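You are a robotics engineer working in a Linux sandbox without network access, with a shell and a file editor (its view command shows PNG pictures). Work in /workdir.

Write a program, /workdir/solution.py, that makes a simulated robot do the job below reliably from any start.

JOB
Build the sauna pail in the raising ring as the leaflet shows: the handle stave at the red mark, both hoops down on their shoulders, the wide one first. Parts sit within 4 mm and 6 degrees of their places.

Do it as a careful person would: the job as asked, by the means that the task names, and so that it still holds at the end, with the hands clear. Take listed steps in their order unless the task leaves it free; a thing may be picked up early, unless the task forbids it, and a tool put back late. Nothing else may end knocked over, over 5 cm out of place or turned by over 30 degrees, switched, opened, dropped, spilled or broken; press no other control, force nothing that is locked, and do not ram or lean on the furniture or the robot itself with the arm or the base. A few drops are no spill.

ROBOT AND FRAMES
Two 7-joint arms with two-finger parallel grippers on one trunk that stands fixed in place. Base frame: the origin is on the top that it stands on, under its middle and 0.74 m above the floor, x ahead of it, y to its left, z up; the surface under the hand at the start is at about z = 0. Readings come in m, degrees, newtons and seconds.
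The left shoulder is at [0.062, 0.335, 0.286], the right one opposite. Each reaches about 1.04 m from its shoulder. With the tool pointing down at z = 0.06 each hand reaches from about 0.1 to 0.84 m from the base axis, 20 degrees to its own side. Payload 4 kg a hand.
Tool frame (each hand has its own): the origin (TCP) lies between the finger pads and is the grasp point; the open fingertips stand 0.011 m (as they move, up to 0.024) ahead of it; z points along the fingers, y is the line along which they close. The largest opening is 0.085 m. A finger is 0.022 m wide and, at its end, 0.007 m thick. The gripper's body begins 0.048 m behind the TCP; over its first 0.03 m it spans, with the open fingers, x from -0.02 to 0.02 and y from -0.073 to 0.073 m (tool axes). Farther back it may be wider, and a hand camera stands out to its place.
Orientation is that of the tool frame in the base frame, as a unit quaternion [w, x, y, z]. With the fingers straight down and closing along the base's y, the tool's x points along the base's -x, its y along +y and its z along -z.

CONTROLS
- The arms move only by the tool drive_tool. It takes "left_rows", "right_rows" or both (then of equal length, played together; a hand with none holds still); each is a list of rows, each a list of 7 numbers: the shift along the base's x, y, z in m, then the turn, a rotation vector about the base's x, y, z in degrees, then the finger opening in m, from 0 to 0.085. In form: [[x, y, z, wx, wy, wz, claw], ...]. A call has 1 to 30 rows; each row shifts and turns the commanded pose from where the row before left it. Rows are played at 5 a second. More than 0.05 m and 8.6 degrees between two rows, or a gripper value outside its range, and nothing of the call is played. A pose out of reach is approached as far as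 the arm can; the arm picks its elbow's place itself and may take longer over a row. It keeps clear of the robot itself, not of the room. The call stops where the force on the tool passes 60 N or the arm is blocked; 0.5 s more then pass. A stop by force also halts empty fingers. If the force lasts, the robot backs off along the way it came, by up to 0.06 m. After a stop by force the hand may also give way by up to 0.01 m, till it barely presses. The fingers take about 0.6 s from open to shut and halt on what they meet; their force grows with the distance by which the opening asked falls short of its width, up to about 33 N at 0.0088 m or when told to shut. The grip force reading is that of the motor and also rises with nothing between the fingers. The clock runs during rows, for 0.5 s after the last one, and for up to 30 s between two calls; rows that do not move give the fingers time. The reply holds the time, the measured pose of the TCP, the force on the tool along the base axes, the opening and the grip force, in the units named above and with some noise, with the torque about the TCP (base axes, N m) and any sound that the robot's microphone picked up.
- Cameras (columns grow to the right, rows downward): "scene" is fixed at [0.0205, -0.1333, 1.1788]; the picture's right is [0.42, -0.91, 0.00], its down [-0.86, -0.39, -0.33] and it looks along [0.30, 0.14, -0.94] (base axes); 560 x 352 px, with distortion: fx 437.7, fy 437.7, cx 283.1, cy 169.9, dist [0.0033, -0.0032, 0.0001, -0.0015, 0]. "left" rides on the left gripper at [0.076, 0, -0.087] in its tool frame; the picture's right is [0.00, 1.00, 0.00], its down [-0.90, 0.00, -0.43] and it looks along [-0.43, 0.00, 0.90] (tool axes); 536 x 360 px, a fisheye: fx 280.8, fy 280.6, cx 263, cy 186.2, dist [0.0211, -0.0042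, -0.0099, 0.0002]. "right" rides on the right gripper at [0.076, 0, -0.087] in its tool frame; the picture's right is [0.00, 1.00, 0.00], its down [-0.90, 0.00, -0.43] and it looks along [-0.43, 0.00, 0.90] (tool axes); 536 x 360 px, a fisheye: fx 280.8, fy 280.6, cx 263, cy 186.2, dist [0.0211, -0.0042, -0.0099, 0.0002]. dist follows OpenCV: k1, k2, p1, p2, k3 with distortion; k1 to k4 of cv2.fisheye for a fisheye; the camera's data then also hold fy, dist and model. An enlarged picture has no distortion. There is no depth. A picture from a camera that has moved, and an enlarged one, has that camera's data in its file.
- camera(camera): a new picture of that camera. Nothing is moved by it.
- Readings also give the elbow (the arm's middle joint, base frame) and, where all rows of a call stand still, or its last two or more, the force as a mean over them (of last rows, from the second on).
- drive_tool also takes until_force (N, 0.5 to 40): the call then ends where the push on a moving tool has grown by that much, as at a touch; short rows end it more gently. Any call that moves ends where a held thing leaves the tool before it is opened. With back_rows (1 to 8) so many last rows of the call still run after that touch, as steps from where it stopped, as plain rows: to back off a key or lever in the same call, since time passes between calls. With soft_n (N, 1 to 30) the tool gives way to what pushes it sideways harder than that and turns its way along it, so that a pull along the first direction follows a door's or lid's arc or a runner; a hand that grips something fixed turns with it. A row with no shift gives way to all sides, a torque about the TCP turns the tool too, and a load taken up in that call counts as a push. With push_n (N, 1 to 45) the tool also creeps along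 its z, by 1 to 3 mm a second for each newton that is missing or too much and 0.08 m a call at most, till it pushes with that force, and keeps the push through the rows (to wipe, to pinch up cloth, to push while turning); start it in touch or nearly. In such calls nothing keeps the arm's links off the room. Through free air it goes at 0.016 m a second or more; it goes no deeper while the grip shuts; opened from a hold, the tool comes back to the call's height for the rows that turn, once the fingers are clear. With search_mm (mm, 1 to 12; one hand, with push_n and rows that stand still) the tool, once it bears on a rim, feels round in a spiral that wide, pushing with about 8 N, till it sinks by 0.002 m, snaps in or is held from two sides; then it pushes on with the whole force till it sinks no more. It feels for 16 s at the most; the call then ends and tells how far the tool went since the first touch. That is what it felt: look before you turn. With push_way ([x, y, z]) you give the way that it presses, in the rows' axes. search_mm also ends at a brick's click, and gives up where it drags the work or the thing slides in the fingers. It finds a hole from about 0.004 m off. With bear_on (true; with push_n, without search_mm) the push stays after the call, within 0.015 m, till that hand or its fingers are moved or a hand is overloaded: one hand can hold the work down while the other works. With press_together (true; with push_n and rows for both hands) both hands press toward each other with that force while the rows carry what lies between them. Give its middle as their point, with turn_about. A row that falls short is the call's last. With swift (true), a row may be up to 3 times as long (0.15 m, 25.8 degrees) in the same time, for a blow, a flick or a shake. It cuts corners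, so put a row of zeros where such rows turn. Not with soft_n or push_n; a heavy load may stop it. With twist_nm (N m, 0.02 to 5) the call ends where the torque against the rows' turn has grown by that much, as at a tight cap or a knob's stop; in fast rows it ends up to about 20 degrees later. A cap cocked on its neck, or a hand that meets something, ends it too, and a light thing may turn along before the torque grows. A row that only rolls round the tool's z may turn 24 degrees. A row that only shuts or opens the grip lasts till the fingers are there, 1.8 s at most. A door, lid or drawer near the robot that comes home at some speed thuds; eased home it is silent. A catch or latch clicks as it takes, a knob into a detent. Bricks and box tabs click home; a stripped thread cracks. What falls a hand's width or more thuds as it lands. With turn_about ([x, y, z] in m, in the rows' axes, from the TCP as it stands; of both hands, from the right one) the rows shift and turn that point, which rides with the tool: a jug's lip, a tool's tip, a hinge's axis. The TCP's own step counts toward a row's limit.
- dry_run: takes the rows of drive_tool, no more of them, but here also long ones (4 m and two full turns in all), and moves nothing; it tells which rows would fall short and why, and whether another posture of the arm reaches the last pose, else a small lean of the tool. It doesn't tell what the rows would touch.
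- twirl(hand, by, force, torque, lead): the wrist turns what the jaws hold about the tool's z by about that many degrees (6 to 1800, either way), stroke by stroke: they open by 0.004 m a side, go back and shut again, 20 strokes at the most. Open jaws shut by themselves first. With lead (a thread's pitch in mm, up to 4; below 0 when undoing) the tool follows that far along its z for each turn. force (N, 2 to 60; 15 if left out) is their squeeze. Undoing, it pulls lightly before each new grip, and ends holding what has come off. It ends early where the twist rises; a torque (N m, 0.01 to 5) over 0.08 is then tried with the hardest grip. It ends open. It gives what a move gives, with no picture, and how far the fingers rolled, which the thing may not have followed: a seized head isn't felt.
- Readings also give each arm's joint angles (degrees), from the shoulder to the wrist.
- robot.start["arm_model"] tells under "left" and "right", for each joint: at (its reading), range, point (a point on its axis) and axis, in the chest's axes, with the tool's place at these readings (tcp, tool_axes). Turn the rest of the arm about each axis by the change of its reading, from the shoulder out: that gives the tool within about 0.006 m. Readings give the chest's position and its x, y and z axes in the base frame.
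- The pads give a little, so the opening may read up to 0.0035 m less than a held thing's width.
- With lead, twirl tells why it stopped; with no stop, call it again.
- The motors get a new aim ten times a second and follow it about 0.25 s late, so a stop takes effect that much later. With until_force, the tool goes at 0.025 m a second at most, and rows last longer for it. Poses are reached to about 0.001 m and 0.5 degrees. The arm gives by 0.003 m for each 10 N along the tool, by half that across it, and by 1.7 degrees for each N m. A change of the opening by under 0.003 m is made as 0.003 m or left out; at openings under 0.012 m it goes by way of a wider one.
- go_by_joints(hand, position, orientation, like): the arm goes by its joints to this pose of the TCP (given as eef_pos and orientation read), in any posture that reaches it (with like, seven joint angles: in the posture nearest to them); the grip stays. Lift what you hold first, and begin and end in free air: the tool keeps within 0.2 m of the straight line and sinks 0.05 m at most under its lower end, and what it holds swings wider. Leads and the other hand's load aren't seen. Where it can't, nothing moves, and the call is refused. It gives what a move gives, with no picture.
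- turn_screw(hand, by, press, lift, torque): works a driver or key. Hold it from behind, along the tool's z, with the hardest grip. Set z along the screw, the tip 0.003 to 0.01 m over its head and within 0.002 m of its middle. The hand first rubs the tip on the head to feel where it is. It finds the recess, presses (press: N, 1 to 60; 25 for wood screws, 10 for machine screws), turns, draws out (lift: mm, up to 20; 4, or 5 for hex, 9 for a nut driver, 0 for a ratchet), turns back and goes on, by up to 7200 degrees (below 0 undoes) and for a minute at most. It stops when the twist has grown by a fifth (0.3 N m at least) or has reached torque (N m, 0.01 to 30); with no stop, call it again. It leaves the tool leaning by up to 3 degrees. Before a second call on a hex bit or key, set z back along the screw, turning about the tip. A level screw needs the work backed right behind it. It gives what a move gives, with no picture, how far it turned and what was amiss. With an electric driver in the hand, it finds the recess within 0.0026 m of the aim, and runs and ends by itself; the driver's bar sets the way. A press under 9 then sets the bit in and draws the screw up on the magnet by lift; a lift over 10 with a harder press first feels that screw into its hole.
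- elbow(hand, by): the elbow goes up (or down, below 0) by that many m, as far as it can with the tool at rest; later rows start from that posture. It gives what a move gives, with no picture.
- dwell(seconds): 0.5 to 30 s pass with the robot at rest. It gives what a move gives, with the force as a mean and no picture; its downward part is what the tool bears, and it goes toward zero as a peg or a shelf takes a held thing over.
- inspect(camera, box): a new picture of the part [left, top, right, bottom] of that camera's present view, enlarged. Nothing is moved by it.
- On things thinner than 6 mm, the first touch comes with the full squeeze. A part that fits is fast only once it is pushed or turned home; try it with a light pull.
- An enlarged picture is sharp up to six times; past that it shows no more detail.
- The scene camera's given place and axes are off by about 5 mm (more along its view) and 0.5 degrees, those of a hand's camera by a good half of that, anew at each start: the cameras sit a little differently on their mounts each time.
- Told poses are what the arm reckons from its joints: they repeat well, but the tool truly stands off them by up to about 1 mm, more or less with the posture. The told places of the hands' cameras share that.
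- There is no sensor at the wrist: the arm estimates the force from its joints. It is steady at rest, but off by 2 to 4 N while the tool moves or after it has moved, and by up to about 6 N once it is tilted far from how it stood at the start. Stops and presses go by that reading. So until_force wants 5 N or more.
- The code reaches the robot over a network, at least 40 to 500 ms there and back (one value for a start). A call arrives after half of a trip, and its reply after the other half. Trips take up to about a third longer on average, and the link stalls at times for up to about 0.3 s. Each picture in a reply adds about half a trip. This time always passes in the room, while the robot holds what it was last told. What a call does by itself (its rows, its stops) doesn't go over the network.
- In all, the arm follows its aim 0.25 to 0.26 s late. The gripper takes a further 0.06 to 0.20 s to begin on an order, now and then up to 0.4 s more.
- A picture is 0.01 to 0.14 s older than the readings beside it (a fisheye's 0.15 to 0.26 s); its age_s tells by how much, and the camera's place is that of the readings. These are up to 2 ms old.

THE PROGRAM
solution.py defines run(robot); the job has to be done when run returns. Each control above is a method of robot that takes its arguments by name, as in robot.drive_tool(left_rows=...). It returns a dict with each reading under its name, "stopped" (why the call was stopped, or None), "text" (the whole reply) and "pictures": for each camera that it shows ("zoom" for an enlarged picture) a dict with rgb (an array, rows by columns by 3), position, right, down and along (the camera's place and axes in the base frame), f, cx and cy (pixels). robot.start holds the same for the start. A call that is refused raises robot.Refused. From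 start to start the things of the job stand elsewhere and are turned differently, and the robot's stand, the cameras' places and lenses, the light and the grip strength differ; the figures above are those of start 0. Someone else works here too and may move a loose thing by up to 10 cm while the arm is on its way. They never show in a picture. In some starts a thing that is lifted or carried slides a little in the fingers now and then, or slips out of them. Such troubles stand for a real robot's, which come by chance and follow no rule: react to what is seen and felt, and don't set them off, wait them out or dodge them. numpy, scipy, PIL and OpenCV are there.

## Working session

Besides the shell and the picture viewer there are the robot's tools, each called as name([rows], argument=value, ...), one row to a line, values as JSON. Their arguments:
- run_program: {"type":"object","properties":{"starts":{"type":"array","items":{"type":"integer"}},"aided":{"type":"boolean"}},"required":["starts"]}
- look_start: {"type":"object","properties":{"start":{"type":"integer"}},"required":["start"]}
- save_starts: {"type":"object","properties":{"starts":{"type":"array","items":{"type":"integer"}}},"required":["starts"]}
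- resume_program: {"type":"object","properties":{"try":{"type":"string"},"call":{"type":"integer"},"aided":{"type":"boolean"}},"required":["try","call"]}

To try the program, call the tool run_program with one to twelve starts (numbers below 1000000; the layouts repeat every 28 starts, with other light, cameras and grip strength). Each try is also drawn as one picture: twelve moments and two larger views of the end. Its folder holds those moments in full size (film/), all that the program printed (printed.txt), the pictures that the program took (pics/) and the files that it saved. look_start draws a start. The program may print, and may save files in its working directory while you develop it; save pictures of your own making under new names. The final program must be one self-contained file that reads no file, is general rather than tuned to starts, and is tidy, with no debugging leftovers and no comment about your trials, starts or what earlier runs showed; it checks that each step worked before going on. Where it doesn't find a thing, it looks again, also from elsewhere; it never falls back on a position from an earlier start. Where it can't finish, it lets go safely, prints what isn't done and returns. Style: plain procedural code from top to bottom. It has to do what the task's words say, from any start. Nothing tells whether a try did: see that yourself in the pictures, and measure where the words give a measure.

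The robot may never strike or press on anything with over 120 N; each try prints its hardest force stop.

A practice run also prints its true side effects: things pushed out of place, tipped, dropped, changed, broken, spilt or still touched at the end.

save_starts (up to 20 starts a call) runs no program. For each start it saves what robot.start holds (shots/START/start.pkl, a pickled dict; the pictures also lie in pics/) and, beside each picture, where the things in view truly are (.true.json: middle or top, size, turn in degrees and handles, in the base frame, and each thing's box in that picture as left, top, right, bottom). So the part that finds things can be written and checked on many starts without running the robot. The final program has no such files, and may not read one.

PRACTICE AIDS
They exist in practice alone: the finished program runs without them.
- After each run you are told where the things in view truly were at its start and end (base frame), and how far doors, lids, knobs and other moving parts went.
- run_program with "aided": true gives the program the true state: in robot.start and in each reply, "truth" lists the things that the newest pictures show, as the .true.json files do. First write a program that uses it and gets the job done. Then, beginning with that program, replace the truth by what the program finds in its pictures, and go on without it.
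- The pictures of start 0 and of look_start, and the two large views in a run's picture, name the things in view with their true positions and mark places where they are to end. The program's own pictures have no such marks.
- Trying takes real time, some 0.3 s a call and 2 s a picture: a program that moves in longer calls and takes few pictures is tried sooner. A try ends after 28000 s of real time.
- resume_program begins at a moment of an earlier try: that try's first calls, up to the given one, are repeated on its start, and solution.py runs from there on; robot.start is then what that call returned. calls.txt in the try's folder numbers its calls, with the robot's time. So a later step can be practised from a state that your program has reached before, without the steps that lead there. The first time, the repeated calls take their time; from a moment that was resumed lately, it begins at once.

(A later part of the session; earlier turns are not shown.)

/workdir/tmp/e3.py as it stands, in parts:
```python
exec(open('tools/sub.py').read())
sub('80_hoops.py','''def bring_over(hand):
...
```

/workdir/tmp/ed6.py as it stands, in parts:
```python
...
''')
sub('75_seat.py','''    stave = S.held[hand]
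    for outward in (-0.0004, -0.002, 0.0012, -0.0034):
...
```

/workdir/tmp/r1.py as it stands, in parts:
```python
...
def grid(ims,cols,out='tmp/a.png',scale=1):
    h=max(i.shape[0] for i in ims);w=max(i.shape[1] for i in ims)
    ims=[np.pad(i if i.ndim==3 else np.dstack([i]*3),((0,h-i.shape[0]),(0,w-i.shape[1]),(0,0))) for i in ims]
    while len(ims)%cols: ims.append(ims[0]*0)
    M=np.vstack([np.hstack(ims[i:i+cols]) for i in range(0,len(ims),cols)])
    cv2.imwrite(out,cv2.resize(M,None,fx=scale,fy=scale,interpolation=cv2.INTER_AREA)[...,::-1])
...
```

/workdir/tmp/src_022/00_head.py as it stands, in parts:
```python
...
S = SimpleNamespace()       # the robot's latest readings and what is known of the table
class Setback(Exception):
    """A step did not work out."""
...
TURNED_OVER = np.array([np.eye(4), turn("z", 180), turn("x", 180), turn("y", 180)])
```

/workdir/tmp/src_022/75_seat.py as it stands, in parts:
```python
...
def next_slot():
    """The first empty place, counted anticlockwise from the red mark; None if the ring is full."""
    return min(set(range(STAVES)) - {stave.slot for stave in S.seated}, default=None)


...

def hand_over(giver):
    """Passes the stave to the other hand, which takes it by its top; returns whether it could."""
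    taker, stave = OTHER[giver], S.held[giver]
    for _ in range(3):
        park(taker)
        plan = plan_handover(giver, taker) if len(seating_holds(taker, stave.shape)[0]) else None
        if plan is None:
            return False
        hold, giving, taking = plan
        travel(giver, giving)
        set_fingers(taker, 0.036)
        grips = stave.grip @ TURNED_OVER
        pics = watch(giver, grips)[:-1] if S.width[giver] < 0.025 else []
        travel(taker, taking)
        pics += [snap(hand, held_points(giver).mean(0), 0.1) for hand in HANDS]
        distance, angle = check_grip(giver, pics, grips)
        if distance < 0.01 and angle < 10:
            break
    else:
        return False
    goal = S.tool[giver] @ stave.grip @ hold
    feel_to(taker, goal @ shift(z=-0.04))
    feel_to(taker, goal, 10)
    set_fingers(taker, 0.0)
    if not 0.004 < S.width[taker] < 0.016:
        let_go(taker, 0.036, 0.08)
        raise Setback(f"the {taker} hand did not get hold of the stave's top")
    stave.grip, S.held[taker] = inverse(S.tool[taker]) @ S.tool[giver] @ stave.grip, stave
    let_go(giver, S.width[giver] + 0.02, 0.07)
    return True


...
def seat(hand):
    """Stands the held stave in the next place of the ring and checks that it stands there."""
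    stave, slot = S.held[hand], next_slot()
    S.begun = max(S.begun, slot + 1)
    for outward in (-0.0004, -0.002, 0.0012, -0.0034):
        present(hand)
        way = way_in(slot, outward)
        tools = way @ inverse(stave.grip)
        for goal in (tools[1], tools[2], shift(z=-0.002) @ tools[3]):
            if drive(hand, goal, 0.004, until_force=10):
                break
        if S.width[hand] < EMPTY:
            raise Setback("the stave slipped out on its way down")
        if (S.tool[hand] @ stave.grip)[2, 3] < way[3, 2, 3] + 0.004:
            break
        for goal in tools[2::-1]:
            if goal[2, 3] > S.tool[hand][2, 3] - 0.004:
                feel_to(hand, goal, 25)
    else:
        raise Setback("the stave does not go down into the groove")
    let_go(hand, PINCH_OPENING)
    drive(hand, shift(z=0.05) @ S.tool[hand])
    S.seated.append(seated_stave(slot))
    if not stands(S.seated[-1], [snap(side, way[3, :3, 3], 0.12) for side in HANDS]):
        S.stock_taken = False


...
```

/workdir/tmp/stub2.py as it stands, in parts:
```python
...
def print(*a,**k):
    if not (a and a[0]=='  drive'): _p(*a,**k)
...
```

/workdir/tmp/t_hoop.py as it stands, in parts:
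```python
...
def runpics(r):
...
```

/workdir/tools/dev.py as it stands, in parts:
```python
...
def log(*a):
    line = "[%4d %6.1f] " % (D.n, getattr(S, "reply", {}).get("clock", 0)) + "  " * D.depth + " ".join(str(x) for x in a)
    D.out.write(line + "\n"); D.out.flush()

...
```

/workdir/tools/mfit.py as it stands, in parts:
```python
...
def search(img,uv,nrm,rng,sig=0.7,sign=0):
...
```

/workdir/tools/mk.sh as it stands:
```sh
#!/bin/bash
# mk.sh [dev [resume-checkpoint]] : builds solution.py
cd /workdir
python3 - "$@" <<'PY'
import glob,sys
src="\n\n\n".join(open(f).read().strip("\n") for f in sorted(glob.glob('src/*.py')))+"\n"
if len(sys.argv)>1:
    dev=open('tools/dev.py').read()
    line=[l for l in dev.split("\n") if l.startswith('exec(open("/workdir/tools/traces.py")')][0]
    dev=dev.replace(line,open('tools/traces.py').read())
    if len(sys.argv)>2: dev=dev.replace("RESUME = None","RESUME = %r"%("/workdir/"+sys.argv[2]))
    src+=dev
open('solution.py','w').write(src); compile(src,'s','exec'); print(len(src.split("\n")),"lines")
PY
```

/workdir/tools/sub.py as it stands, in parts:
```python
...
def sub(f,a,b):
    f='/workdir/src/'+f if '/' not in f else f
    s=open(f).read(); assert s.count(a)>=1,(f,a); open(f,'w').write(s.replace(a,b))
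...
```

```bash
cd /workdir && . tools/f.sh; f 022_start169 385 423 190; echo; f 019_start75 112 126 200; echo; f 019_start76 156 166;  f 019_start76 236 245; cat src/70_take.py
```

```text
[ 385 1168.5] study -> <stave [0.246 0.055 0.007] z-0.02> 0.71  (2.2s)
[ 385 1168.5] take <stave [0.246 0.055 0.007] z-0.02> <plan left open 0.047 cost 3.7 > [pic,pic]
[ 387 1175.8]   drive l [0. 0. 0.] [0. 0. 0.] claw 0.047  F [0.6, 0.0, 0.0] w 0.0473 
[ 389 1177.0]   drive l [  -0.5   -0.2 -116.2] [0.1 0.1 0.1] claw 0.047 {'until_force': 15} F [0.7, 0.0, 1.0] w 0.0473 
[ 390 1182.8]   drive l [ -7.1  -4.7 -34.7] [-0.   0.  -0.3] claw 0.047 {'until_force': 15} F [0.9, 0.3, 2.9] w 0.0473 
[ 391 1185.0]   drive l [0. 0. 0.] [0. 0. 0.] claw 0.0  F [0.9, 0.2, 1.9] w 0.0423 
[ 392 1186.7]   drive l [  0.    0.  141.9] [0. 0. 0.] claw 0.0 {'until_force': 25} F [1.4, -0.7, 1.9] w 0.0423 
[ 392 1193.1] hand_over left
[ 392 1193.1]   plan_handover -> True (0.4s)
[ 394 1197.2]   drive r [0. 0. 0.] [0. 0. 0.] claw 0.036  F [3.1, -0.6, -0.9] w 0.0365 
[ 397 1201.8]   check_grip left [pic,pic] array
[ 397 1201.8]   check_grip -> 2.9 mm 177.8 deg  (0.1s)
[ 398 1206.0]   plan_handover -> True (0.9s)
[ 399 1206.0]   REFUSED go_by_joints it found no way there; nothing moved
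[ 402 1218.7]   drive r [0. 0. 0.] [0. 0. 0.] claw 0.036  F [3.6, 1.9, -1.9] w 0.0365 
[ 405 1222.2]   check_grip left [pic,pic] array
[ 405 1222.2]   check_grip -> 3.5 mm 3.9 deg  (0.1s)
[ 406 1222.2]   drive r [ -8.5  17.9 -40.1] [-1.3 -3.7  0.9] claw 0.036 {'until_force': 15} F [1.9, 0.0, 0.2] w 0.0365 
[ 407 1225.6]   drive r [  0.1  14.6 -37.1] [ 0.1 -0.2 -0.1] claw 0.036 {'until_force': 10} F [1.1, 0.6, -0.2] w 0.0365 
[ 408 1227.8]   drive r [0. 0. 0.] [0. 0. 0.] claw 0.0  F [1.6, 1.6, 0.0] w 0.0133 
[ 409 1229.2]   drive l [0. 0. 0.] [0. 0. 0.] claw 0.062299999999999994  F [0.8, -1.3, 2.3] w 0.0623 
[ 410 1230.7]   drive l [21.1 52.9 40.7] [0. 0. 0.] claw 0.062299999999999994 {'until_force': 20} F [0.7, 0.8, 2.2] w 0.0623 
[ 410 1234.1] seat right
[ 421 1272.6]   check_grip right [pic,pic,pic,pic] array [0.0000,0.0100,0.0100,0.3000]
[ 421 1272.6]   check_grip -> 38.4 mm 10.5 deg  (4.4s)
[ 421 1272.6]   !!SETBACK in seat the stave cannot go in as it is held
[ 421 1272.6] free_hands
[ 422 1272.6]   drive r [0. 0. 0.] [0. 0. 0.] claw 0.0  F [3.0, 1.7, -2.3] w 0.0128 
[ 422 1279.8]   put_down right

[ 116  405.6] study -> <stave [ 0.303 -0.106  0.007] z-0.02> 0.79  (2.6s)
[ 116  405.6] take <stave [ 0.303 -0.106  0.007] z-0.02> <plan right open 0.060 cost 1.2 > [pic,pic]
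[ 118  411.4]   drive r [0. 0. 0.] [0. 0. 0.] claw 0.06  F [0.7, -0.7, -1.2] w 0.0603 
[ 120  412.8]   drive r [  -0.2    0.2 -116.5] [ 0.  -0.   0.2] claw 0.06 {'until_force': 15} F [1.4, -0.3, 0.4] w 0.0599 
[ 121  418.6]   drive r [ -1.1   2.7 -33.9] [ 0.  -0.  -0.2] claw 0.06 {'until_force': 15} F [0.6, -1.1, 3.2] w 0.0607 stopped in row 5 (right hand): the force on the tool changed by as much as was as
[ 121  420.2]   !!SETBACK in take the right hand met something on its way: stopped in row 5 (right hand): the force on the tool changed by as much as was asked; the commanded pose now lies on the row'
[ 121  420.2] free_hands
[ 122  420.2]   drive r [  0.    0.  113.8] [0. 0. 0.] claw 0.06 {'until_force': 25} F [2.2, 0.5, -1.9] w 0.0603 
[ 122  425.4] check_pail

[ 161  552.0] study -> <stave [ 0.335 -0.35   0.065] z0.99> 0.46  (2.6s)
[ 161  552.0] take <stave [ 0.335 -0.35   0.065] z0.99> <plan right open 0.026 cost 0.9 direct> [pic,pic]
[ 163  559.3]   drive r [0. 0. 0.] [0. 0. 0.] claw 0.026  F [0.8, -0.4, 1.1] w 0.0265 
[ 164  561.1]   !!SETBACK in take a part is no longer where it was measured
[ 164  561.1] free_hands
[ 164  561.1] check_pail
[ 240  839.6] study -> <stave [ 0.335 -0.344  0.06 ] z1.00> 0.60  (1.7s)
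[ 240  839.6] take <stave [ 0.335 -0.344  0.06 ] z1.00> <plan right open 0.026 cost 1.2 direct> [pic,pic]
[ 242  846.8]   drive r [0. 0. 0.] [0. 0. 0.] claw 0.026  F [0.0, 0.3, 2.5] w 0.0265 
[ 243  848.2]   !!SETBACK in take a part is no longer where it was measured
[ 243  848.2] free_hands
[ 243  848.2] check_pail
# ---------------------------------------------------------------- taking and holding parts
# A hold is a tool pose in a part's frame; a part's grip is the inverse: its pose in the tool frame.

PINCH_OPENING = 0.026


def top_holds(shape):
    """Holds that pinch a stave's top between its faces, upright or tilted towards an edge."""
    tilt, flip = combinations([0, 11, -11, 17, -17, 26, -26], [90, -90])
    middle = shift(z=shape.corners[:, 2].max() - 0.011)
    return middle @ turn("x", 180 + tilt) @ turn("z", flip) @ shift(z=0.012 - finger_reach(0.01)), np.abs(tilt) / 40


def side_holds(stave, pinches):
    """Holds across a stave, with their openings and costs.

    Cheap ones reach well past the stave's widest line and leave room for one of the pinches."""
    top = stave.shape.corners[:, 2].max()
    along, side, roll, pitch, flip, gap, bite = combinations(
        np.arange(-0.048, top - 0.005, 0.008), [0, 90, 180, 270], [-24, -12, -6, 0, 6, 12, 24],
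        [45, 60, 75, 90, 105, 120, 135], [0, 180], [0.009, 0.005, 0.002], [0.012, 0.008, 0.005, 0.001])
    holds = shift(z=along) @ turn("z", side + roll) @ turn("y", pitch) @ turn("z", flip)
    ways = stave.pose[2, :3] @ holds[:, :3, :3]
    broad = np.interp(along, [-0.017, -0.016, 0.037, 0.038, 0.068, 0.069],
                      [0.043, 0.0415, 0.0405, 0.039, 0.038, 0.032])
    width = np.where(side % 180, 0.013, broad)
    floor = 0.011 * np.abs(ways[:, 0]) + (width / 2 + 0.005) * np.abs(ways[:, 1]) - 0.0003
    bite = np.minimum(bite, ((stave.pose @ holds)[:, 2, 3] - floor) / np.maximum(-ways[:, 2], 0.1))
    widest = 0.0025 * np.cos(np.radians(side)) + width / 2 * np.abs(np.sin(np.radians(roll)))
    past = bite * np.sin(np.radians(pitch)) + 0.007 * np.abs(np.cos(np.radians(pitch))) - widest
    costs = (2.5 * (1 + ways[:, 2]) + np.abs(roll) / 12 + np.abs(pitch - 90) / 90 + np.abs(along + 0.07 - top) * 25
             + 700 * np.maximum(0, 0.004 - past) - 30 * past + 0.001 / gap + 3 * (along > top - 0.048))
    keep = (ways[:, 2] < -0.55) & (past > -0.0015) & (bite > -0.0005)
    holds = (holds @ shift(z=bite - finger_reach(width)))[keep]
    bulk = hand_balls(0.04)[hand_balls(0.04)[:, 3] > 0.01]
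    room = np.zeros(len(holds))
    for pinch in pinches:
        room = np.maximum(room, ball_gap(moved_balls(holds, bulk), moved_balls(pinch, bulk)))
    openings = width + 2 * gap + 0.04 * (side % 180 > 0) * np.abs(np.sin(np.radians(roll)))
    return holds, openings[keep].round(3), costs[keep] + 150 * np.maximum(0, 0.025 - room)


def ways_down(tools, opening_height):
    """For tool poses: the poses to hover at, to come down to, and to close at (n, 3, 4, 4)."""
    near = tools @ shift(z=-0.035)
    return np.stack([shift(z=np.maximum(opening_height - near[:, 2, 3], 0.03)) @ near, near, tools], 1)


def tool_gaps(tools, openings, boxes):
    """Clearance of the open gripper from the boxes at tool poses and on its way to them."""
    gaps = np.ones(len(tools))
    for opening in np.unique(openings):
        for back, up in ((0, 0), (0.015, 0), (0.035, 0), (0.035, 0.035), (0.035, 0.07), (0, 0.04)):
            some = (openings == opening) & (gaps > -0.002)
            if some.any():
                balls = moved_balls(shift(z=up) @ tools[some] @ shift(z=-back), hand_balls(opening))
                gaps[some] = np.minimum(gaps[some], box_gap(balls, boxes))
                gaps[some] = np.minimum(gaps[some], np.where(table_gap(balls) < -0.001, -1, 1))
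    return gaps


def plan_take(part, hand, holds, openings, costs, least_gap):
    """The cheapest of the holds that this hand can get to with that much room, or None.

    Where a take has failed, more room is wanted, and a hold unlike the one tried."""
    tools = part.pose @ holds
    gaps = tool_gaps(tools, openings, clutter(part))
    for missed in S.missed:
        distance, angle = apart(tools, missed)
        gaps = gaps - 0.002 * (distance < 0.05)
        costs = costs + 2 * ((distance < 0.012) & (angle < 10))
    variety = S.random.normal(0, 0.03 + 0.15 * max(S.stalls - 1, 0), len(costs))
    costs = costs + 200 * np.maximum(0, 0.006 - gaps) + variety
    order = np.argsort(costs)[gaps[np.argsort(costs)] > least_gap]
    alike = np.round(np.c_[tools[order, :3, 3] / 0.012, 6 * tools[order, :3, 2], 2 * tools[order, :3, 0]])
    order = order[np.sort(np.unique(alike, axis=0, return_index=True)[1])]
    for some in (order[:25], order[25:100], order[100::len(order) // 150 + 1]):
        best = choose(hand, ways_down(tools[some], 0.175), costs[some], hand_balls(0.06), clutter(),
                      parked_arm(OTHER[hand]), 0.1)
        if best:
            k = some[best[0]]
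            return SimpleNamespace(hand=hand, hold=holds[k], opening=openings[k], posture=best[1][0],
                                   cost=best[2] - 4 * SIDE[hand] * part.pose[1, 3])
    return None


def covered(part):
    """Whether a loose part lies over this one; of two that seem to cross, the lower one is covered."""
    return any(lies_over(other, part) and (other.pose[2, 3] > part.pose[2, 3] or not lies_over(part, other))
               for other in S.loose + S.hoops[S.hoops_on:] if other is not part and other.pose is not None)


def neighbours(stave, reach):
    """The loose staves within reach of this one, the nearest first."""
    balls = moved_balls(stave.pose, stave.shape.balls)[None]
    gaps = [box_gap(balls, boxes_of([other]))[0] for other in S.loose]
    return [S.loose[k] for k in np.argsort(gaps) if gaps[k] < reach]


def take(part, plan, pics):
    """Takes a part as planned, after a last look from just above it, and lifts it."""
    hand = plan.hand
    park(OTHER[hand])
    travel(hand, plan.posture)
    set_fingers(hand, plan.opening)
    pic = snap(hand, placed(part.pose, part.shape.balls[:, :3]).mean(0), 0.11)
    hiders = boxes_of([other for other in [*S.loose, *S.seated, *S.racks.values()] if other is not part])
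    T, _ = align(pics + [pic], part.shape, part.pose, (0.002, 0.0015, 0.001), hiders)
    if support([pic], part.shape, T, hiders) < 0.3:
        raise Setback("a part is no longer where it was measured")
    tool = shift(*(T[:2, 3] - part.pose[:2, 3])) @ part.pose @ plan.hold
    part.pose = T
    S.missed.append(tool)
    for goal in ways_down(tool[None], 0.175)[0, 1:]:
        feel_to(hand, goal)
    set_fingers(hand, 0.0)
    part.grip, S.held[hand] = inverse(S.tool[hand]) @ part.pose, part
    S.loose = [other for other in S.loose if other is not part]
    if rise(hand) or S.width[hand] < EMPTY:
        raise Setback(f"the {hand} hand did not lift its part")
    S.missed.pop()


def slid_poses(hand, grip, slack):
    """Poses, partly random, to which the held part may have swung and slid between the pads."""
    pads = S.tool[hand] @ shift(z=finger_reach(S.width[hand]) - 0.005)
    swings = [*turn("y", np.r_[-72.0:73.0:6.0, -12.0:13.0:3.0]), *turn("x", np.r_[-36.0:37.0:4.0] * (slack is FREE))]
    spread = np.array([0.005, 0, 0.005, 0, 0, 0.1 * (slack is FREE)]) * (0.2 if is_hoop(S.held[hand]) else 1)
    return pads @ swings @ inverse(pads) @ S.tool[hand] @ nudge(S.random.normal(0, spread, (len(swings), 6))) @ grip


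def find_grip(hand, pics, grips, slack=FREE):
    """The held part's grip, one of these or slid from the first of them, and how well the pictures bear it out."""
    shape, tool = S.held[hand].shape, S.tool[hand]
    T, share = fit(pics, shape, tool @ grips, tries=4, slack=slack)
    if share < 0.5:
        rough = [fit(some, shape, slid_poses(hand, grips[0], slack), finest=0.0015, slack=slack)[0]
                 for some in [pics] + 2 * [[pic] for pic in pics]]
        slid, better = fit(pics, shape, rough, slack=slack)
        T = slid if better > 1.1 * share else T
    return inverse(tool) @ T, support(pics, shape, T)


def check_grip(hand, pics, grips, slack=FREE):
    """Notes how the hand holds its part; returns by what distance and angle that has changed."""
    part = S.held[hand]
    grip, share = find_grip(hand, pics, grips, slack)
    if share < 0.35:
        raise Setback(f"the {hand} hand does not hold its part as it should")
    before, part.grip = part.grip, grip
    return apart(before, grip)


def pinched_grips(stave):
    """The stave's grip with its top flat between the pads, and the same with its faces swapped."""
    middle = stave.grip @ stave.shape.midplane
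    flat = facing(middle[:3, 2] * [1, 0, 1], middle[:3, 0] * [0, 1, 0], middle[:3, 3] * [1, 0, 1])
    return flat @ TURNED_OVER[:2] @ inverse(stave.shape.midplane)


def held_points(hand):
    part = S.held[hand]
    return placed(S.tool[hand] @ part.grip, part.shape.balls[:, :3])


def let_go(hand, opening, back=0.04):
    """Opens the fingers and draws them off."""
    set_fingers(hand, min(opening, OPEN))
    S.held[hand] = None
    feel_to(hand, S.tool[hand] @ shift(z=-back), 20)


def rise(hand):
    """Lifts the hand and its load straight up above what stands round it; returns why it was stopped."""
    balls = moved_balls(S.tool[hand], carried_balls(hand))
    at_handle = S.seated and ball_gap(balls * [1, 1, 0, 1], np.r_[way_in(0)[3, :2, 3], 0, 0.03][None]) < 0
    lift = (0.21 if at_handle else 0.14) - table_gap(balls)
    return drive(hand, shift(z=lift) @ S.tool[hand], 0.005, until_force=25) if lift > 0.005 else None


def resting_places(hand):
    """Poses in which the held part touches the table: lying flat, or leaning if it is held by its end."""
    part = S.held[hand]
    hold, rest = inverse(part.grip), np.eye(4)
    if not is_hoop(part):
        quarters = [(axis, angle) for axis in "yx" for angle in (90, -90)]
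        axis, angle = min(quarters, key=lambda quarter: (turn(*quarter) @ hold)[2, 2])
        rest = turn(axis, angle if (turn(axis, angle) @ hold)[2, 2] < -0.5 else 0.6 * angle)
    tips = moved_balls(rest @ hold, hand_balls(S.width[hand]))
    lowest = min(placed(rest, part.shape.corners)[:, 2].min(), table_gap(tips))
    x, y, angle = combinations(np.arange(-0.16, 0.33, 0.03), np.arange(-0.52, 0.53, 0.04), np.arange(0, 360, 30))
    return S.ring @ shift(x, y, -lowest) @ turn("z", angle) @ rest


def put_down(hand):
    """Lays the held part down where it has room."""
    part, hold = S.held[hand], inverse(S.held[hand].grip)
    places = resting_places(hand)
    room = box_gap(moved_balls(places, part.shape.balls) * [1, 1, 0.1, 1], clutter())
    keep = np.flatnonzero((room > 0.012) & (places[:, 0, 3] > 0.14))
    opening = min(S.width[hand] + 0.018, OPEN)
    keep = keep[tool_gaps(places[keep] @ hold, np.full(len(keep), opening), clutter()) > 0.006]
    costs = (60 * np.maximum(0, 0.045 - room) + 3 * np.maximum(0, SIDE[hand] * places[:, 1, 3])
             + 2 * np.linalg.norm(places[:, :2, 3] - S.tool[hand][:2, 3], axis=1)
             + 10 * np.maximum(0, 0.22 - places[:, 0, 3]) + S.random.normal(0, 0.1 * S.stalls, len(places)))
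    keep = keep[np.argsort(costs[keep])[:600]]
    tools = places[keep] @ hold
    park(OTHER[hand])
    best = choose(hand, np.stack([shift(z=0.15) @ tools, tools], 1), costs[keep], hand_balls(opening), clutter(),
                  standing_arm(OTHER[hand]), 0.1)
    if best is None:
        raise Setback("there is no free place to put a part down")
    travel(hand, best[1][0])
    drive(hand, tools[best[0]], 0.005, until_force=7)
    part.pose = S.tool[hand] @ part.grip
    let_go(hand, opening)
    rise(hand)


def ways_out(stave):
    """Shifts along which a lying stave slides to where a hand can take it, the best first."""
    angle, length = combinations(np.arange(0, 360, 7.5), np.arange(0.02, 0.21, 0.015))
    ways = placed(turn("z", angle), [1, 0, 0]) * length[:, None]
    boxes = clutter(stave)
    gaps = np.array([box_gap(moved_balls(shift(*(share * ways).T) @ stave.pose, stave.shape.balls), boxes)
                     for share in np.linspace(0, 1, 9)])
    waists = placed(stave.pose, [0, 0, -0.012]) + ways
    grasps = np.stack([facing([0, 0, -1], sign * stave.pose[:3, 2], waists * [1, 1, 0] + [0, 0, 0.027])
                       for sign in (1, -1)], 1)
    room = tool_gaps(grasps.reshape(-1, 4, 4), np.full(2 * len(ways), 0.06), boxes).reshape(-1, 2)
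    brush = np.maximum(0, np.minimum(gaps[0], 0.004) - gaps.min(0))
    free = ((brush < 0.007) & (gaps[-1] > 0.002) & (room.max(1) > 0.008)
            & (waists[:, 0] > 0.12) & (waists[:, 0] < S.ring[0, 3] + 0.36))
    costs = (length + 50 * brush + 5 * np.maximum(0, 0.02 - room.max(1)) + np.maximum(0, 0.25 - waists[:, 0])
             + S.random.normal(0, 0.015 * min(S.stalls, 4), len(ways)))
    order = np.flatnonzero(free)[np.argsort(costs[free])]
    for k in np.r_[order[:10], order[10::len(order) // 40 + 1]]:
        downs = ways_down(grasps[k, room[k] > 0.008], 0.175)
        if any(choose(hand, downs, [0, 0], hand_balls(0.06), boxes, parked_arm(OTHER[hand]), 0.1) for hand in HANDS):
            yield ways[k]


def plan_drag(stave, hands):
    """How one of the hands can slide a lying stave out under its fingertips, or None."""
    side, tilt, roll = combinations(np.arange(0, 360, 45), [0, 15, 30], np.arange(0, 360, 45))
    top = placed(stave.pose, stave.shape.balls[:, :3]).mean(0) + [0, 0, 0.005]
    tools = (shift(*top) @ turn("z", side) @ turn("y", 180 + tilt) @ turn("z", roll)
             @ shift(z=-finger_reach(0) - 0.009 * np.sin(np.radians(tilt))))
    for way in ways_out(stave):
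        clear = np.min([tool_gaps(shift(*(share * way)) @ tools, np.zeros(len(tools)), clutter(stave))
                        for share in (0, 0.25, 0.5, 0.75, 1)], 0) > 0.002
        sequences = np.concatenate([ways_down(tools[clear], 0.175), shift(*way) @ tools[clear, None]], 1)
        for hand in hands:
            best = choose(hand, sequences, tilt[clear] / 15, hand_balls(0), clutter(), parked_arm(OTHER[hand]), 0.1)
            if best:
                return SimpleNamespace(hand=hand, tools=sequences[best[0]], posture=best[1][0], way=way)
    return None


def drag(plan):
    """Presses shut fingers on a lying stave and slides it along the table."""
    hand = plan.hand
    park(OTHER[hand])
    travel(hand, plan.posture)
    set_fingers(hand, 0.0)
    feel_to(hand, plan.tools[1])
    drive(hand, shift(z=-0.006) @ plan.tools[2], 0.003, until_force=6)
    drive(hand, shift(*plan.way) @ S.tool[hand], 0.004, push_n=7, push_way=[0, 0, -1])
    feel_to(hand, S.tool[hand] @ shift(z=-0.035), 25)
    rise(hand)
```

```bash
cd /workdir && cat tmp/pv.py; python3 - <<'EOF'
exec(open('/workdir/tmp/t_hoop.py').read())
P=runpics('022_start169')
sel=[p for p in P if 383<=p[0]<=421]
print([(p[0],p[1]) for p in sel])
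grid([cv2.resize(cv2.imread(p[3])[...,::-1],(400,400)) for p in sel],4)
EOF
```

```text
exec(open('tmp/t_hoop.py').read())
import re
# pv.py COLS run:n ... : the two pictures before call n
ims=[]
for spec in sys.argv[2:]:
    r,n=spec.split(':')
    for p in [q for q in runpics(r) if q[0]<=int(n)][-2:]:
        im=cv2.imread(p[3])[...,::-1].copy(); im=cv2.resize(im,(400,400*im.shape[0]//im.shape[1])); cv2.putText(im,'%s %d %s'%(r[-3:],p[0],p[1][0]),(5,20),0,0.6,(0,255,255),2); ims.append(im)
grid(ims,int(sys.argv[1]))
[(383, 'left'), (385, 'left'), (388, 'left'), (396, 'left'), (397, 'right'), (404, 'left'), (405, 'right'), (415, 'left'), (417, 'left'), (420, 'left'), (421, 'right')]
```

View /workdir/tmp/a.png

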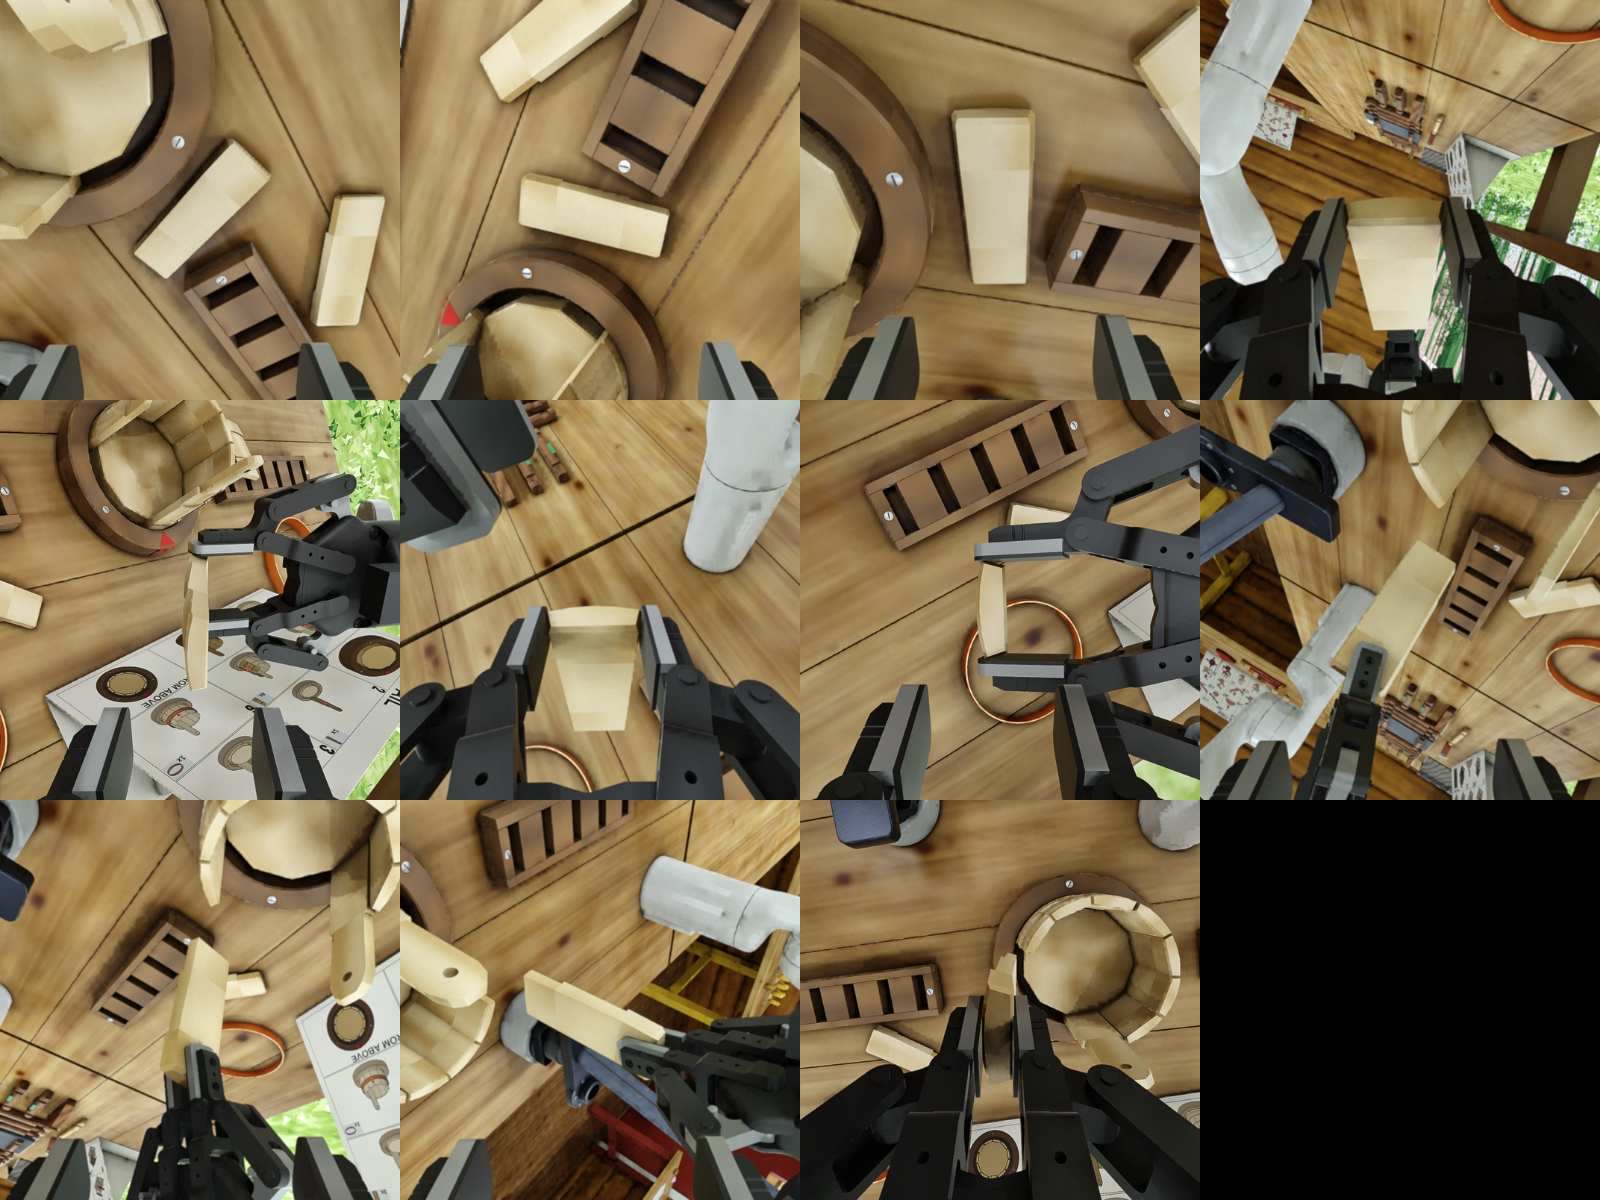

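```bash
cd /workdir && python3 - <<'EOF'
import re,glob,collections
W=collections.defaultdict(list)
for f in sorted(glob.glob('runs/0[12]*/log.txt')):
    r=f.split('/')[1]
    if int(r[:3])<13: continue
    L=open(f).read().split('\n'); kind=None; ctx=None; flips=[]
    for i,l in enumerate(L):
        m=re.search(r'\] +take <(\w+) .*(direct)?',l)
        if m: kind=m[1]; ctx='take-direct' if 'direct' in l else 'take'; share=[x for x in L[i-3:i] if 'study ->' in x]; 
        if re.search(r'\] +hand_over',l): ctx='handover'; flips=[]
        if re.search(r'\] +seat ',l): ctx='seat'
        if re.search(r'\] +(free_hands|put_down)',l): ctx='other'
        m=re.search(r'check_grip -> ([\d.]+) mm ([\d.]+) deg',l)
        if m and (float(m[2])>90 or (ctx=='seat' and float(m[1])>9)): print(r,ctx,kind,l.strip()[:70], share[-1].split('->')[1] if share else '')
        m=re.search(r'drive . \[0. 0. 0.\] \[0. 0. 0.\] claw 0.0 .* w ([\d.]+)',l)
        if m and ctx in('handover','take-direct'): W[ctx,kind].append(round(float(m[1])*1000,1))
for k,v in W.items(): print(k,sorted(collections.Counter(v).items()))
EOF
```

```text
014_start86 handover stave [ 150  458.5]   check_grip -> 2.5 mm 177.3 deg truth pail stave [-1.    <stave [0.273 0.325 0.007] z-0.02> 0.82 truth pail stave [-1.  0. -0.] tilt 95 (mine 91) (3.5s)
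014_start86 handover stave [ 157  477.6]   check_grip -> 2.0 mm 177.6 deg truth pail stave [1. 1.  <stave [0.273 0.325 0.007] z-0.02> 0.82 truth pail stave [-1.  0. -0.] tilt 95 (mine 91) (3.5s)
018_start47 handover stave [ 348 1110.1]   check_grip -> 2.4 mm 179.3 deg  (0.1s)  <stave [ 0.11  -0.175  0.007] z-0.02> 0.84  (2.2s)
018_start47 handover stave [ 358 1130.6]   check_grip -> 1.6 mm 179.3 deg  (0.1s)  <stave [ 0.11  -0.175  0.007] z-0.02> 0.84  (2.2s)
018_start50 handover stave [ 359 1139.7]   check_grip -> 14.5 mm 171.4 deg  (0.8s)  <stave [ 0.417 -0.121  0.006] z-0.01> 0.65  (3.1s)
019_start73 handover stave [ 495 1481.1]   check_grip -> 2.6 mm 179.6 deg  (0.1s)  <stave [ 0.231 -0.383  0.007] z-0.02> 0.81  (4.9s)
019_start73 handover stave [ 502 1498.5]   check_grip -> 2.7 mm 178.6 deg  (0.1s)  <stave [ 0.231 -0.383  0.007] z-0.02> 0.81  (4.9s)
022_start169 handover stave [ 397 1201.8]   check_grip -> 2.9 mm 177.8 deg  (0.1s)  <stave [0.246 0.055 0.007] z-0.02> 0.71  (2.2s)
022_start169 seat stave [ 421 1272.6]   check_grip -> 38.4 mm 10.5 deg  (4.4s)  <stave [0.246 0.055 0.007] z-0.02> 0.71  (2.2s)
('handover', 'handle') [(0.0, 1), (9.1, 11), (9.2, 42), (9.3, 5), (9.4, 4), (9.5, 2), (9.6, 18), (9.7, 1), (10.0, 1), (10.1, 1)]
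('take-direct', 'stave') [(9.5, 61), (9.6, 139), (9.7, 48), (9.9, 6), (10.0, 6), (10.1, 3), (10.5, 1)]
('handover', 'stave') [(0.0, 2), (9.5, 74), (9.6, 185), (9.7, 67), (9.9, 88), (10.0, 112), (10.1, 57), (10.2, 1), (10.4, 1), (10.5, 3), (13.3, 1)]
```

```bash
cd /workdir && cat > tmp/e4.py <<'EOF'
exec(open('tools/sub.py').read())
sub('75_seat.py','grips = stave.grip @ TURNED_OVER\n','grips = stave.grip @ TURNED_OVER[:2]\n')
sub('75_seat.py','if not 0.004 < S.width[taker] < 0.016:','if not has_top(taker):')
sub('75_seat.py','def hand_over(giver):','''def has_top(hand):
    """Whether the shut fingers read the thickness of a stave's top, which is less than that of its foot."""
    return 0.004 < S.width[hand] < 0.0115


def hand_over(giver):''')
sub('75_seat.py','''    stave, slot = S.held[hand], next_slot()
''','''    stave, slot = S.held[hand], next_slot()
    if not has_top(hand):
        raise Setback("the stave is not held by its top")
''')
EOF
python3 tmp/e4.py; grep -n TURNED_OVER src/*; tools/ev.sh 019_start76 150 420 | cut -c1-120; python3 - <<'EOF'
exec(open('/workdir/tmp/t_hoop.py').read())
P=runpics('019_start76')
sel=[p for p in P if 157<=p[0]<=164 or 236<=p[0]<=243]
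print([(p[0],p[1]) for p in sel])
grid([cv2.resize(cv2.imread(p[3])[...,::-1],(400,400)) for p in sel],4)
EOF
```

```text
src/00_head.py:126:TURNED_OVER = np.array([np.eye(4), turn("z", 180), turn("x", 180), turn("y", 180)])
src/65_spot.py:152:        faces = guess @ TURNED_OVER[:2] @ turn("y", -LEAN)
src/65_spot.py:166:    guesses = guess @ TURNED_OVER
src/70_take.py:158:    return flat @ TURNED_OVER[:2] @ inverse(stave.shape.midplane)
src/75_seat.py:108:        grips = stave.grip @ TURNED_OVER[:2]
[ 161 552.0] study -> <stave [ 0.335 -0.35 0.065] z0.99> 0.46 (2.6s)
[ 161 552.0] take <stave [ 0.335 -0.35 0.065] z0.99> <plan right open 0.026 cost 0.9 direct> 
[ 164 561.1] !!SETBACK in take a part is no longer where it was measured
[ 189 681.7] study -> <stave [0.335 0.205 0.066] z1.00> 0.74 (4.5s)
[ 189 681.7] take <stave [0.335 0.205 0.066] z1.00> <plan left open 0.026 cost 1.5 direct> 
[ 196 709.5] seat left
[ 214 759.2] study -> <stave [0.334 0.296 0.066] z1.00> 0.63 (2.0s)
[ 214 759.2] take <stave [0.334 0.296 0.066] z1.00> <plan left open 0.026 cost 1.3 direct> 
[ 221 781.6] seat left
[ 240 839.6] study -> <stave [ 0.335 -0.344 0.06 ] z1.00> 0.60 (1.7s)
[ 240 839.6] take <stave [ 0.335 -0.344 0.06 ] z1.00> <plan right open 0.026 cost 1.2 direct> 
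[ 243 848.2] !!SETBACK in take a part is no longer where it was measured
[ 267 952.3] study -> <stave [ 0.335 -0.344 0.065] z1.00> 0.54 (1.9s)
[ 267 952.3] take <stave [ 0.335 -0.344 0.065] z1.00> <plan right open 0.026 cost 1.2 direct> 
[ 274 977.1] seat right
[ 295 1041.3] study -> <stave [ 0.213 -0.289 0.014] z0.15> 0.76 (3.3s)
[ 295 1041.3] take <stave [ 0.213 -0.289 0.014] z0.15> <plan right open 0.060 cost 1.2 > 
[ 302 1071.4] plan_handover -> True (0.5s)
[ 313 1099.3] seat left
[ 334 1160.8] study -> <stave [0.214 0.202 0.007] z-0.02> 0.83 (5.0s)
[ 334 1160.8] take <stave [0.214 0.202 0.007] z-0.02> <plan right open 0.053 cost 2.8 > 
[ 341 1189.9] plan_handover -> True (0.5s)
[ 352 1222.6] seat left
[ 373 1291.6] study -> <stave [ 0.25 -0.503 0.007] z-0.02> 0.78 (2.0s)
[ 373 1291.6] take <stave [ 0.25 -0.503 0.007] z-0.02> <plan right open 0.060 cost 0.5 > 
[ 380 1318.6] plan_handover -> True (0.4s)
[ 391 1351.3] seat left
[ 410 1414.7] study -> <stave [ 0.214 -0.241 0.007] z-0.02> 0.82 (2.6s)
[ 410 1414.7] take <stave [ 0.214 -0.241 0.007] z-0.02> <plan left open 0.060 cost 2.5 > 
[ 417 1446.7] plan_handover -> True (0.3s)
[(159, 'right'), (161, 'right'), (164, 'right'), (238, 'right'), (240, 'right'), (243, 'right')]
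```

View /workdir/tmp/a.png

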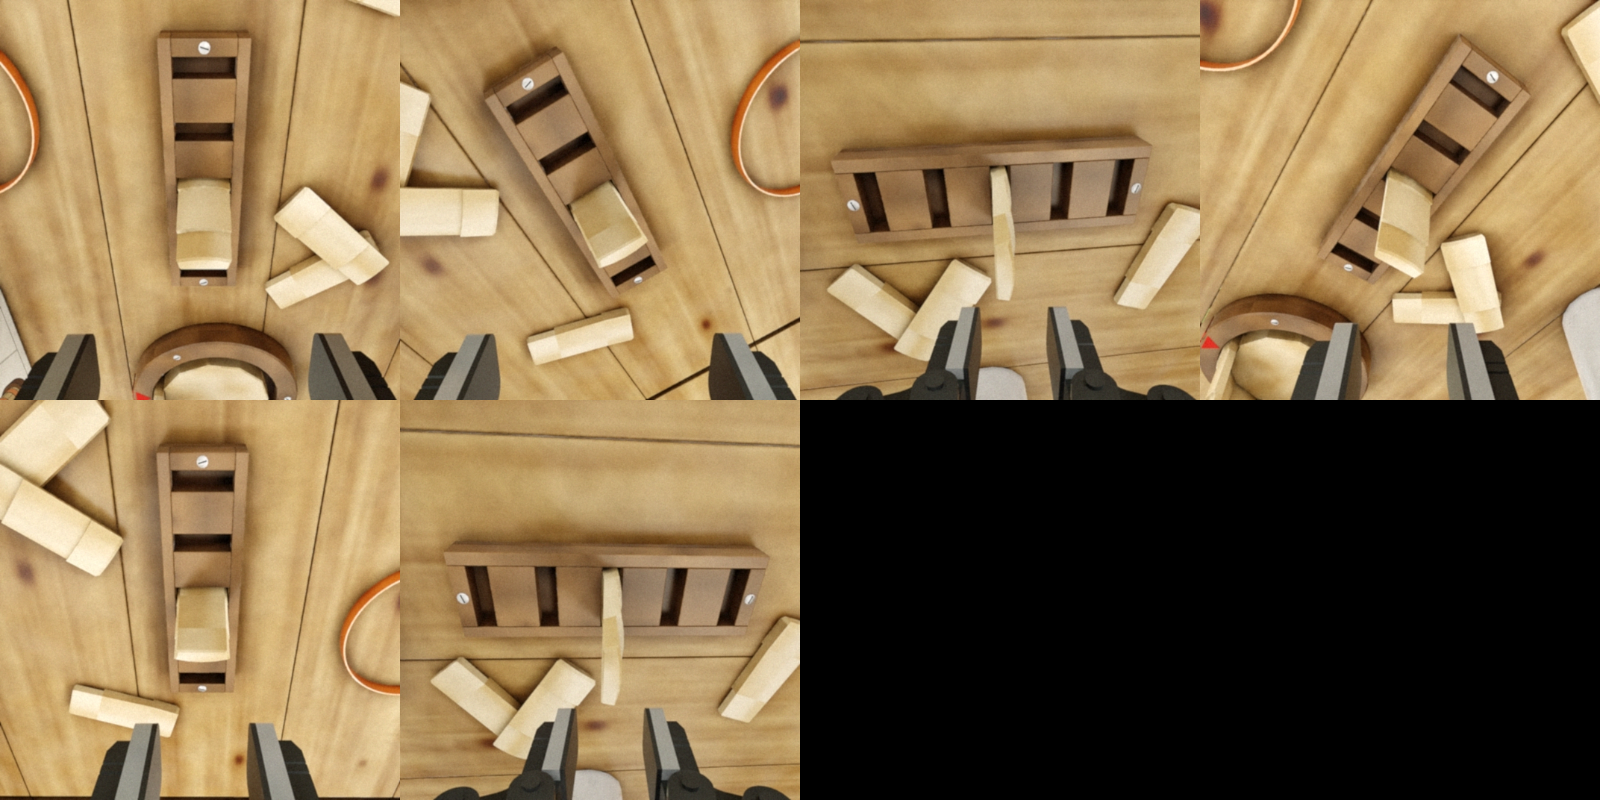

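```bash
cd /workdir && tools/mk.sh dev && rm -rf tmp/src_023 && cp -r src tmp/src_023
```

```text
2336 lines
```

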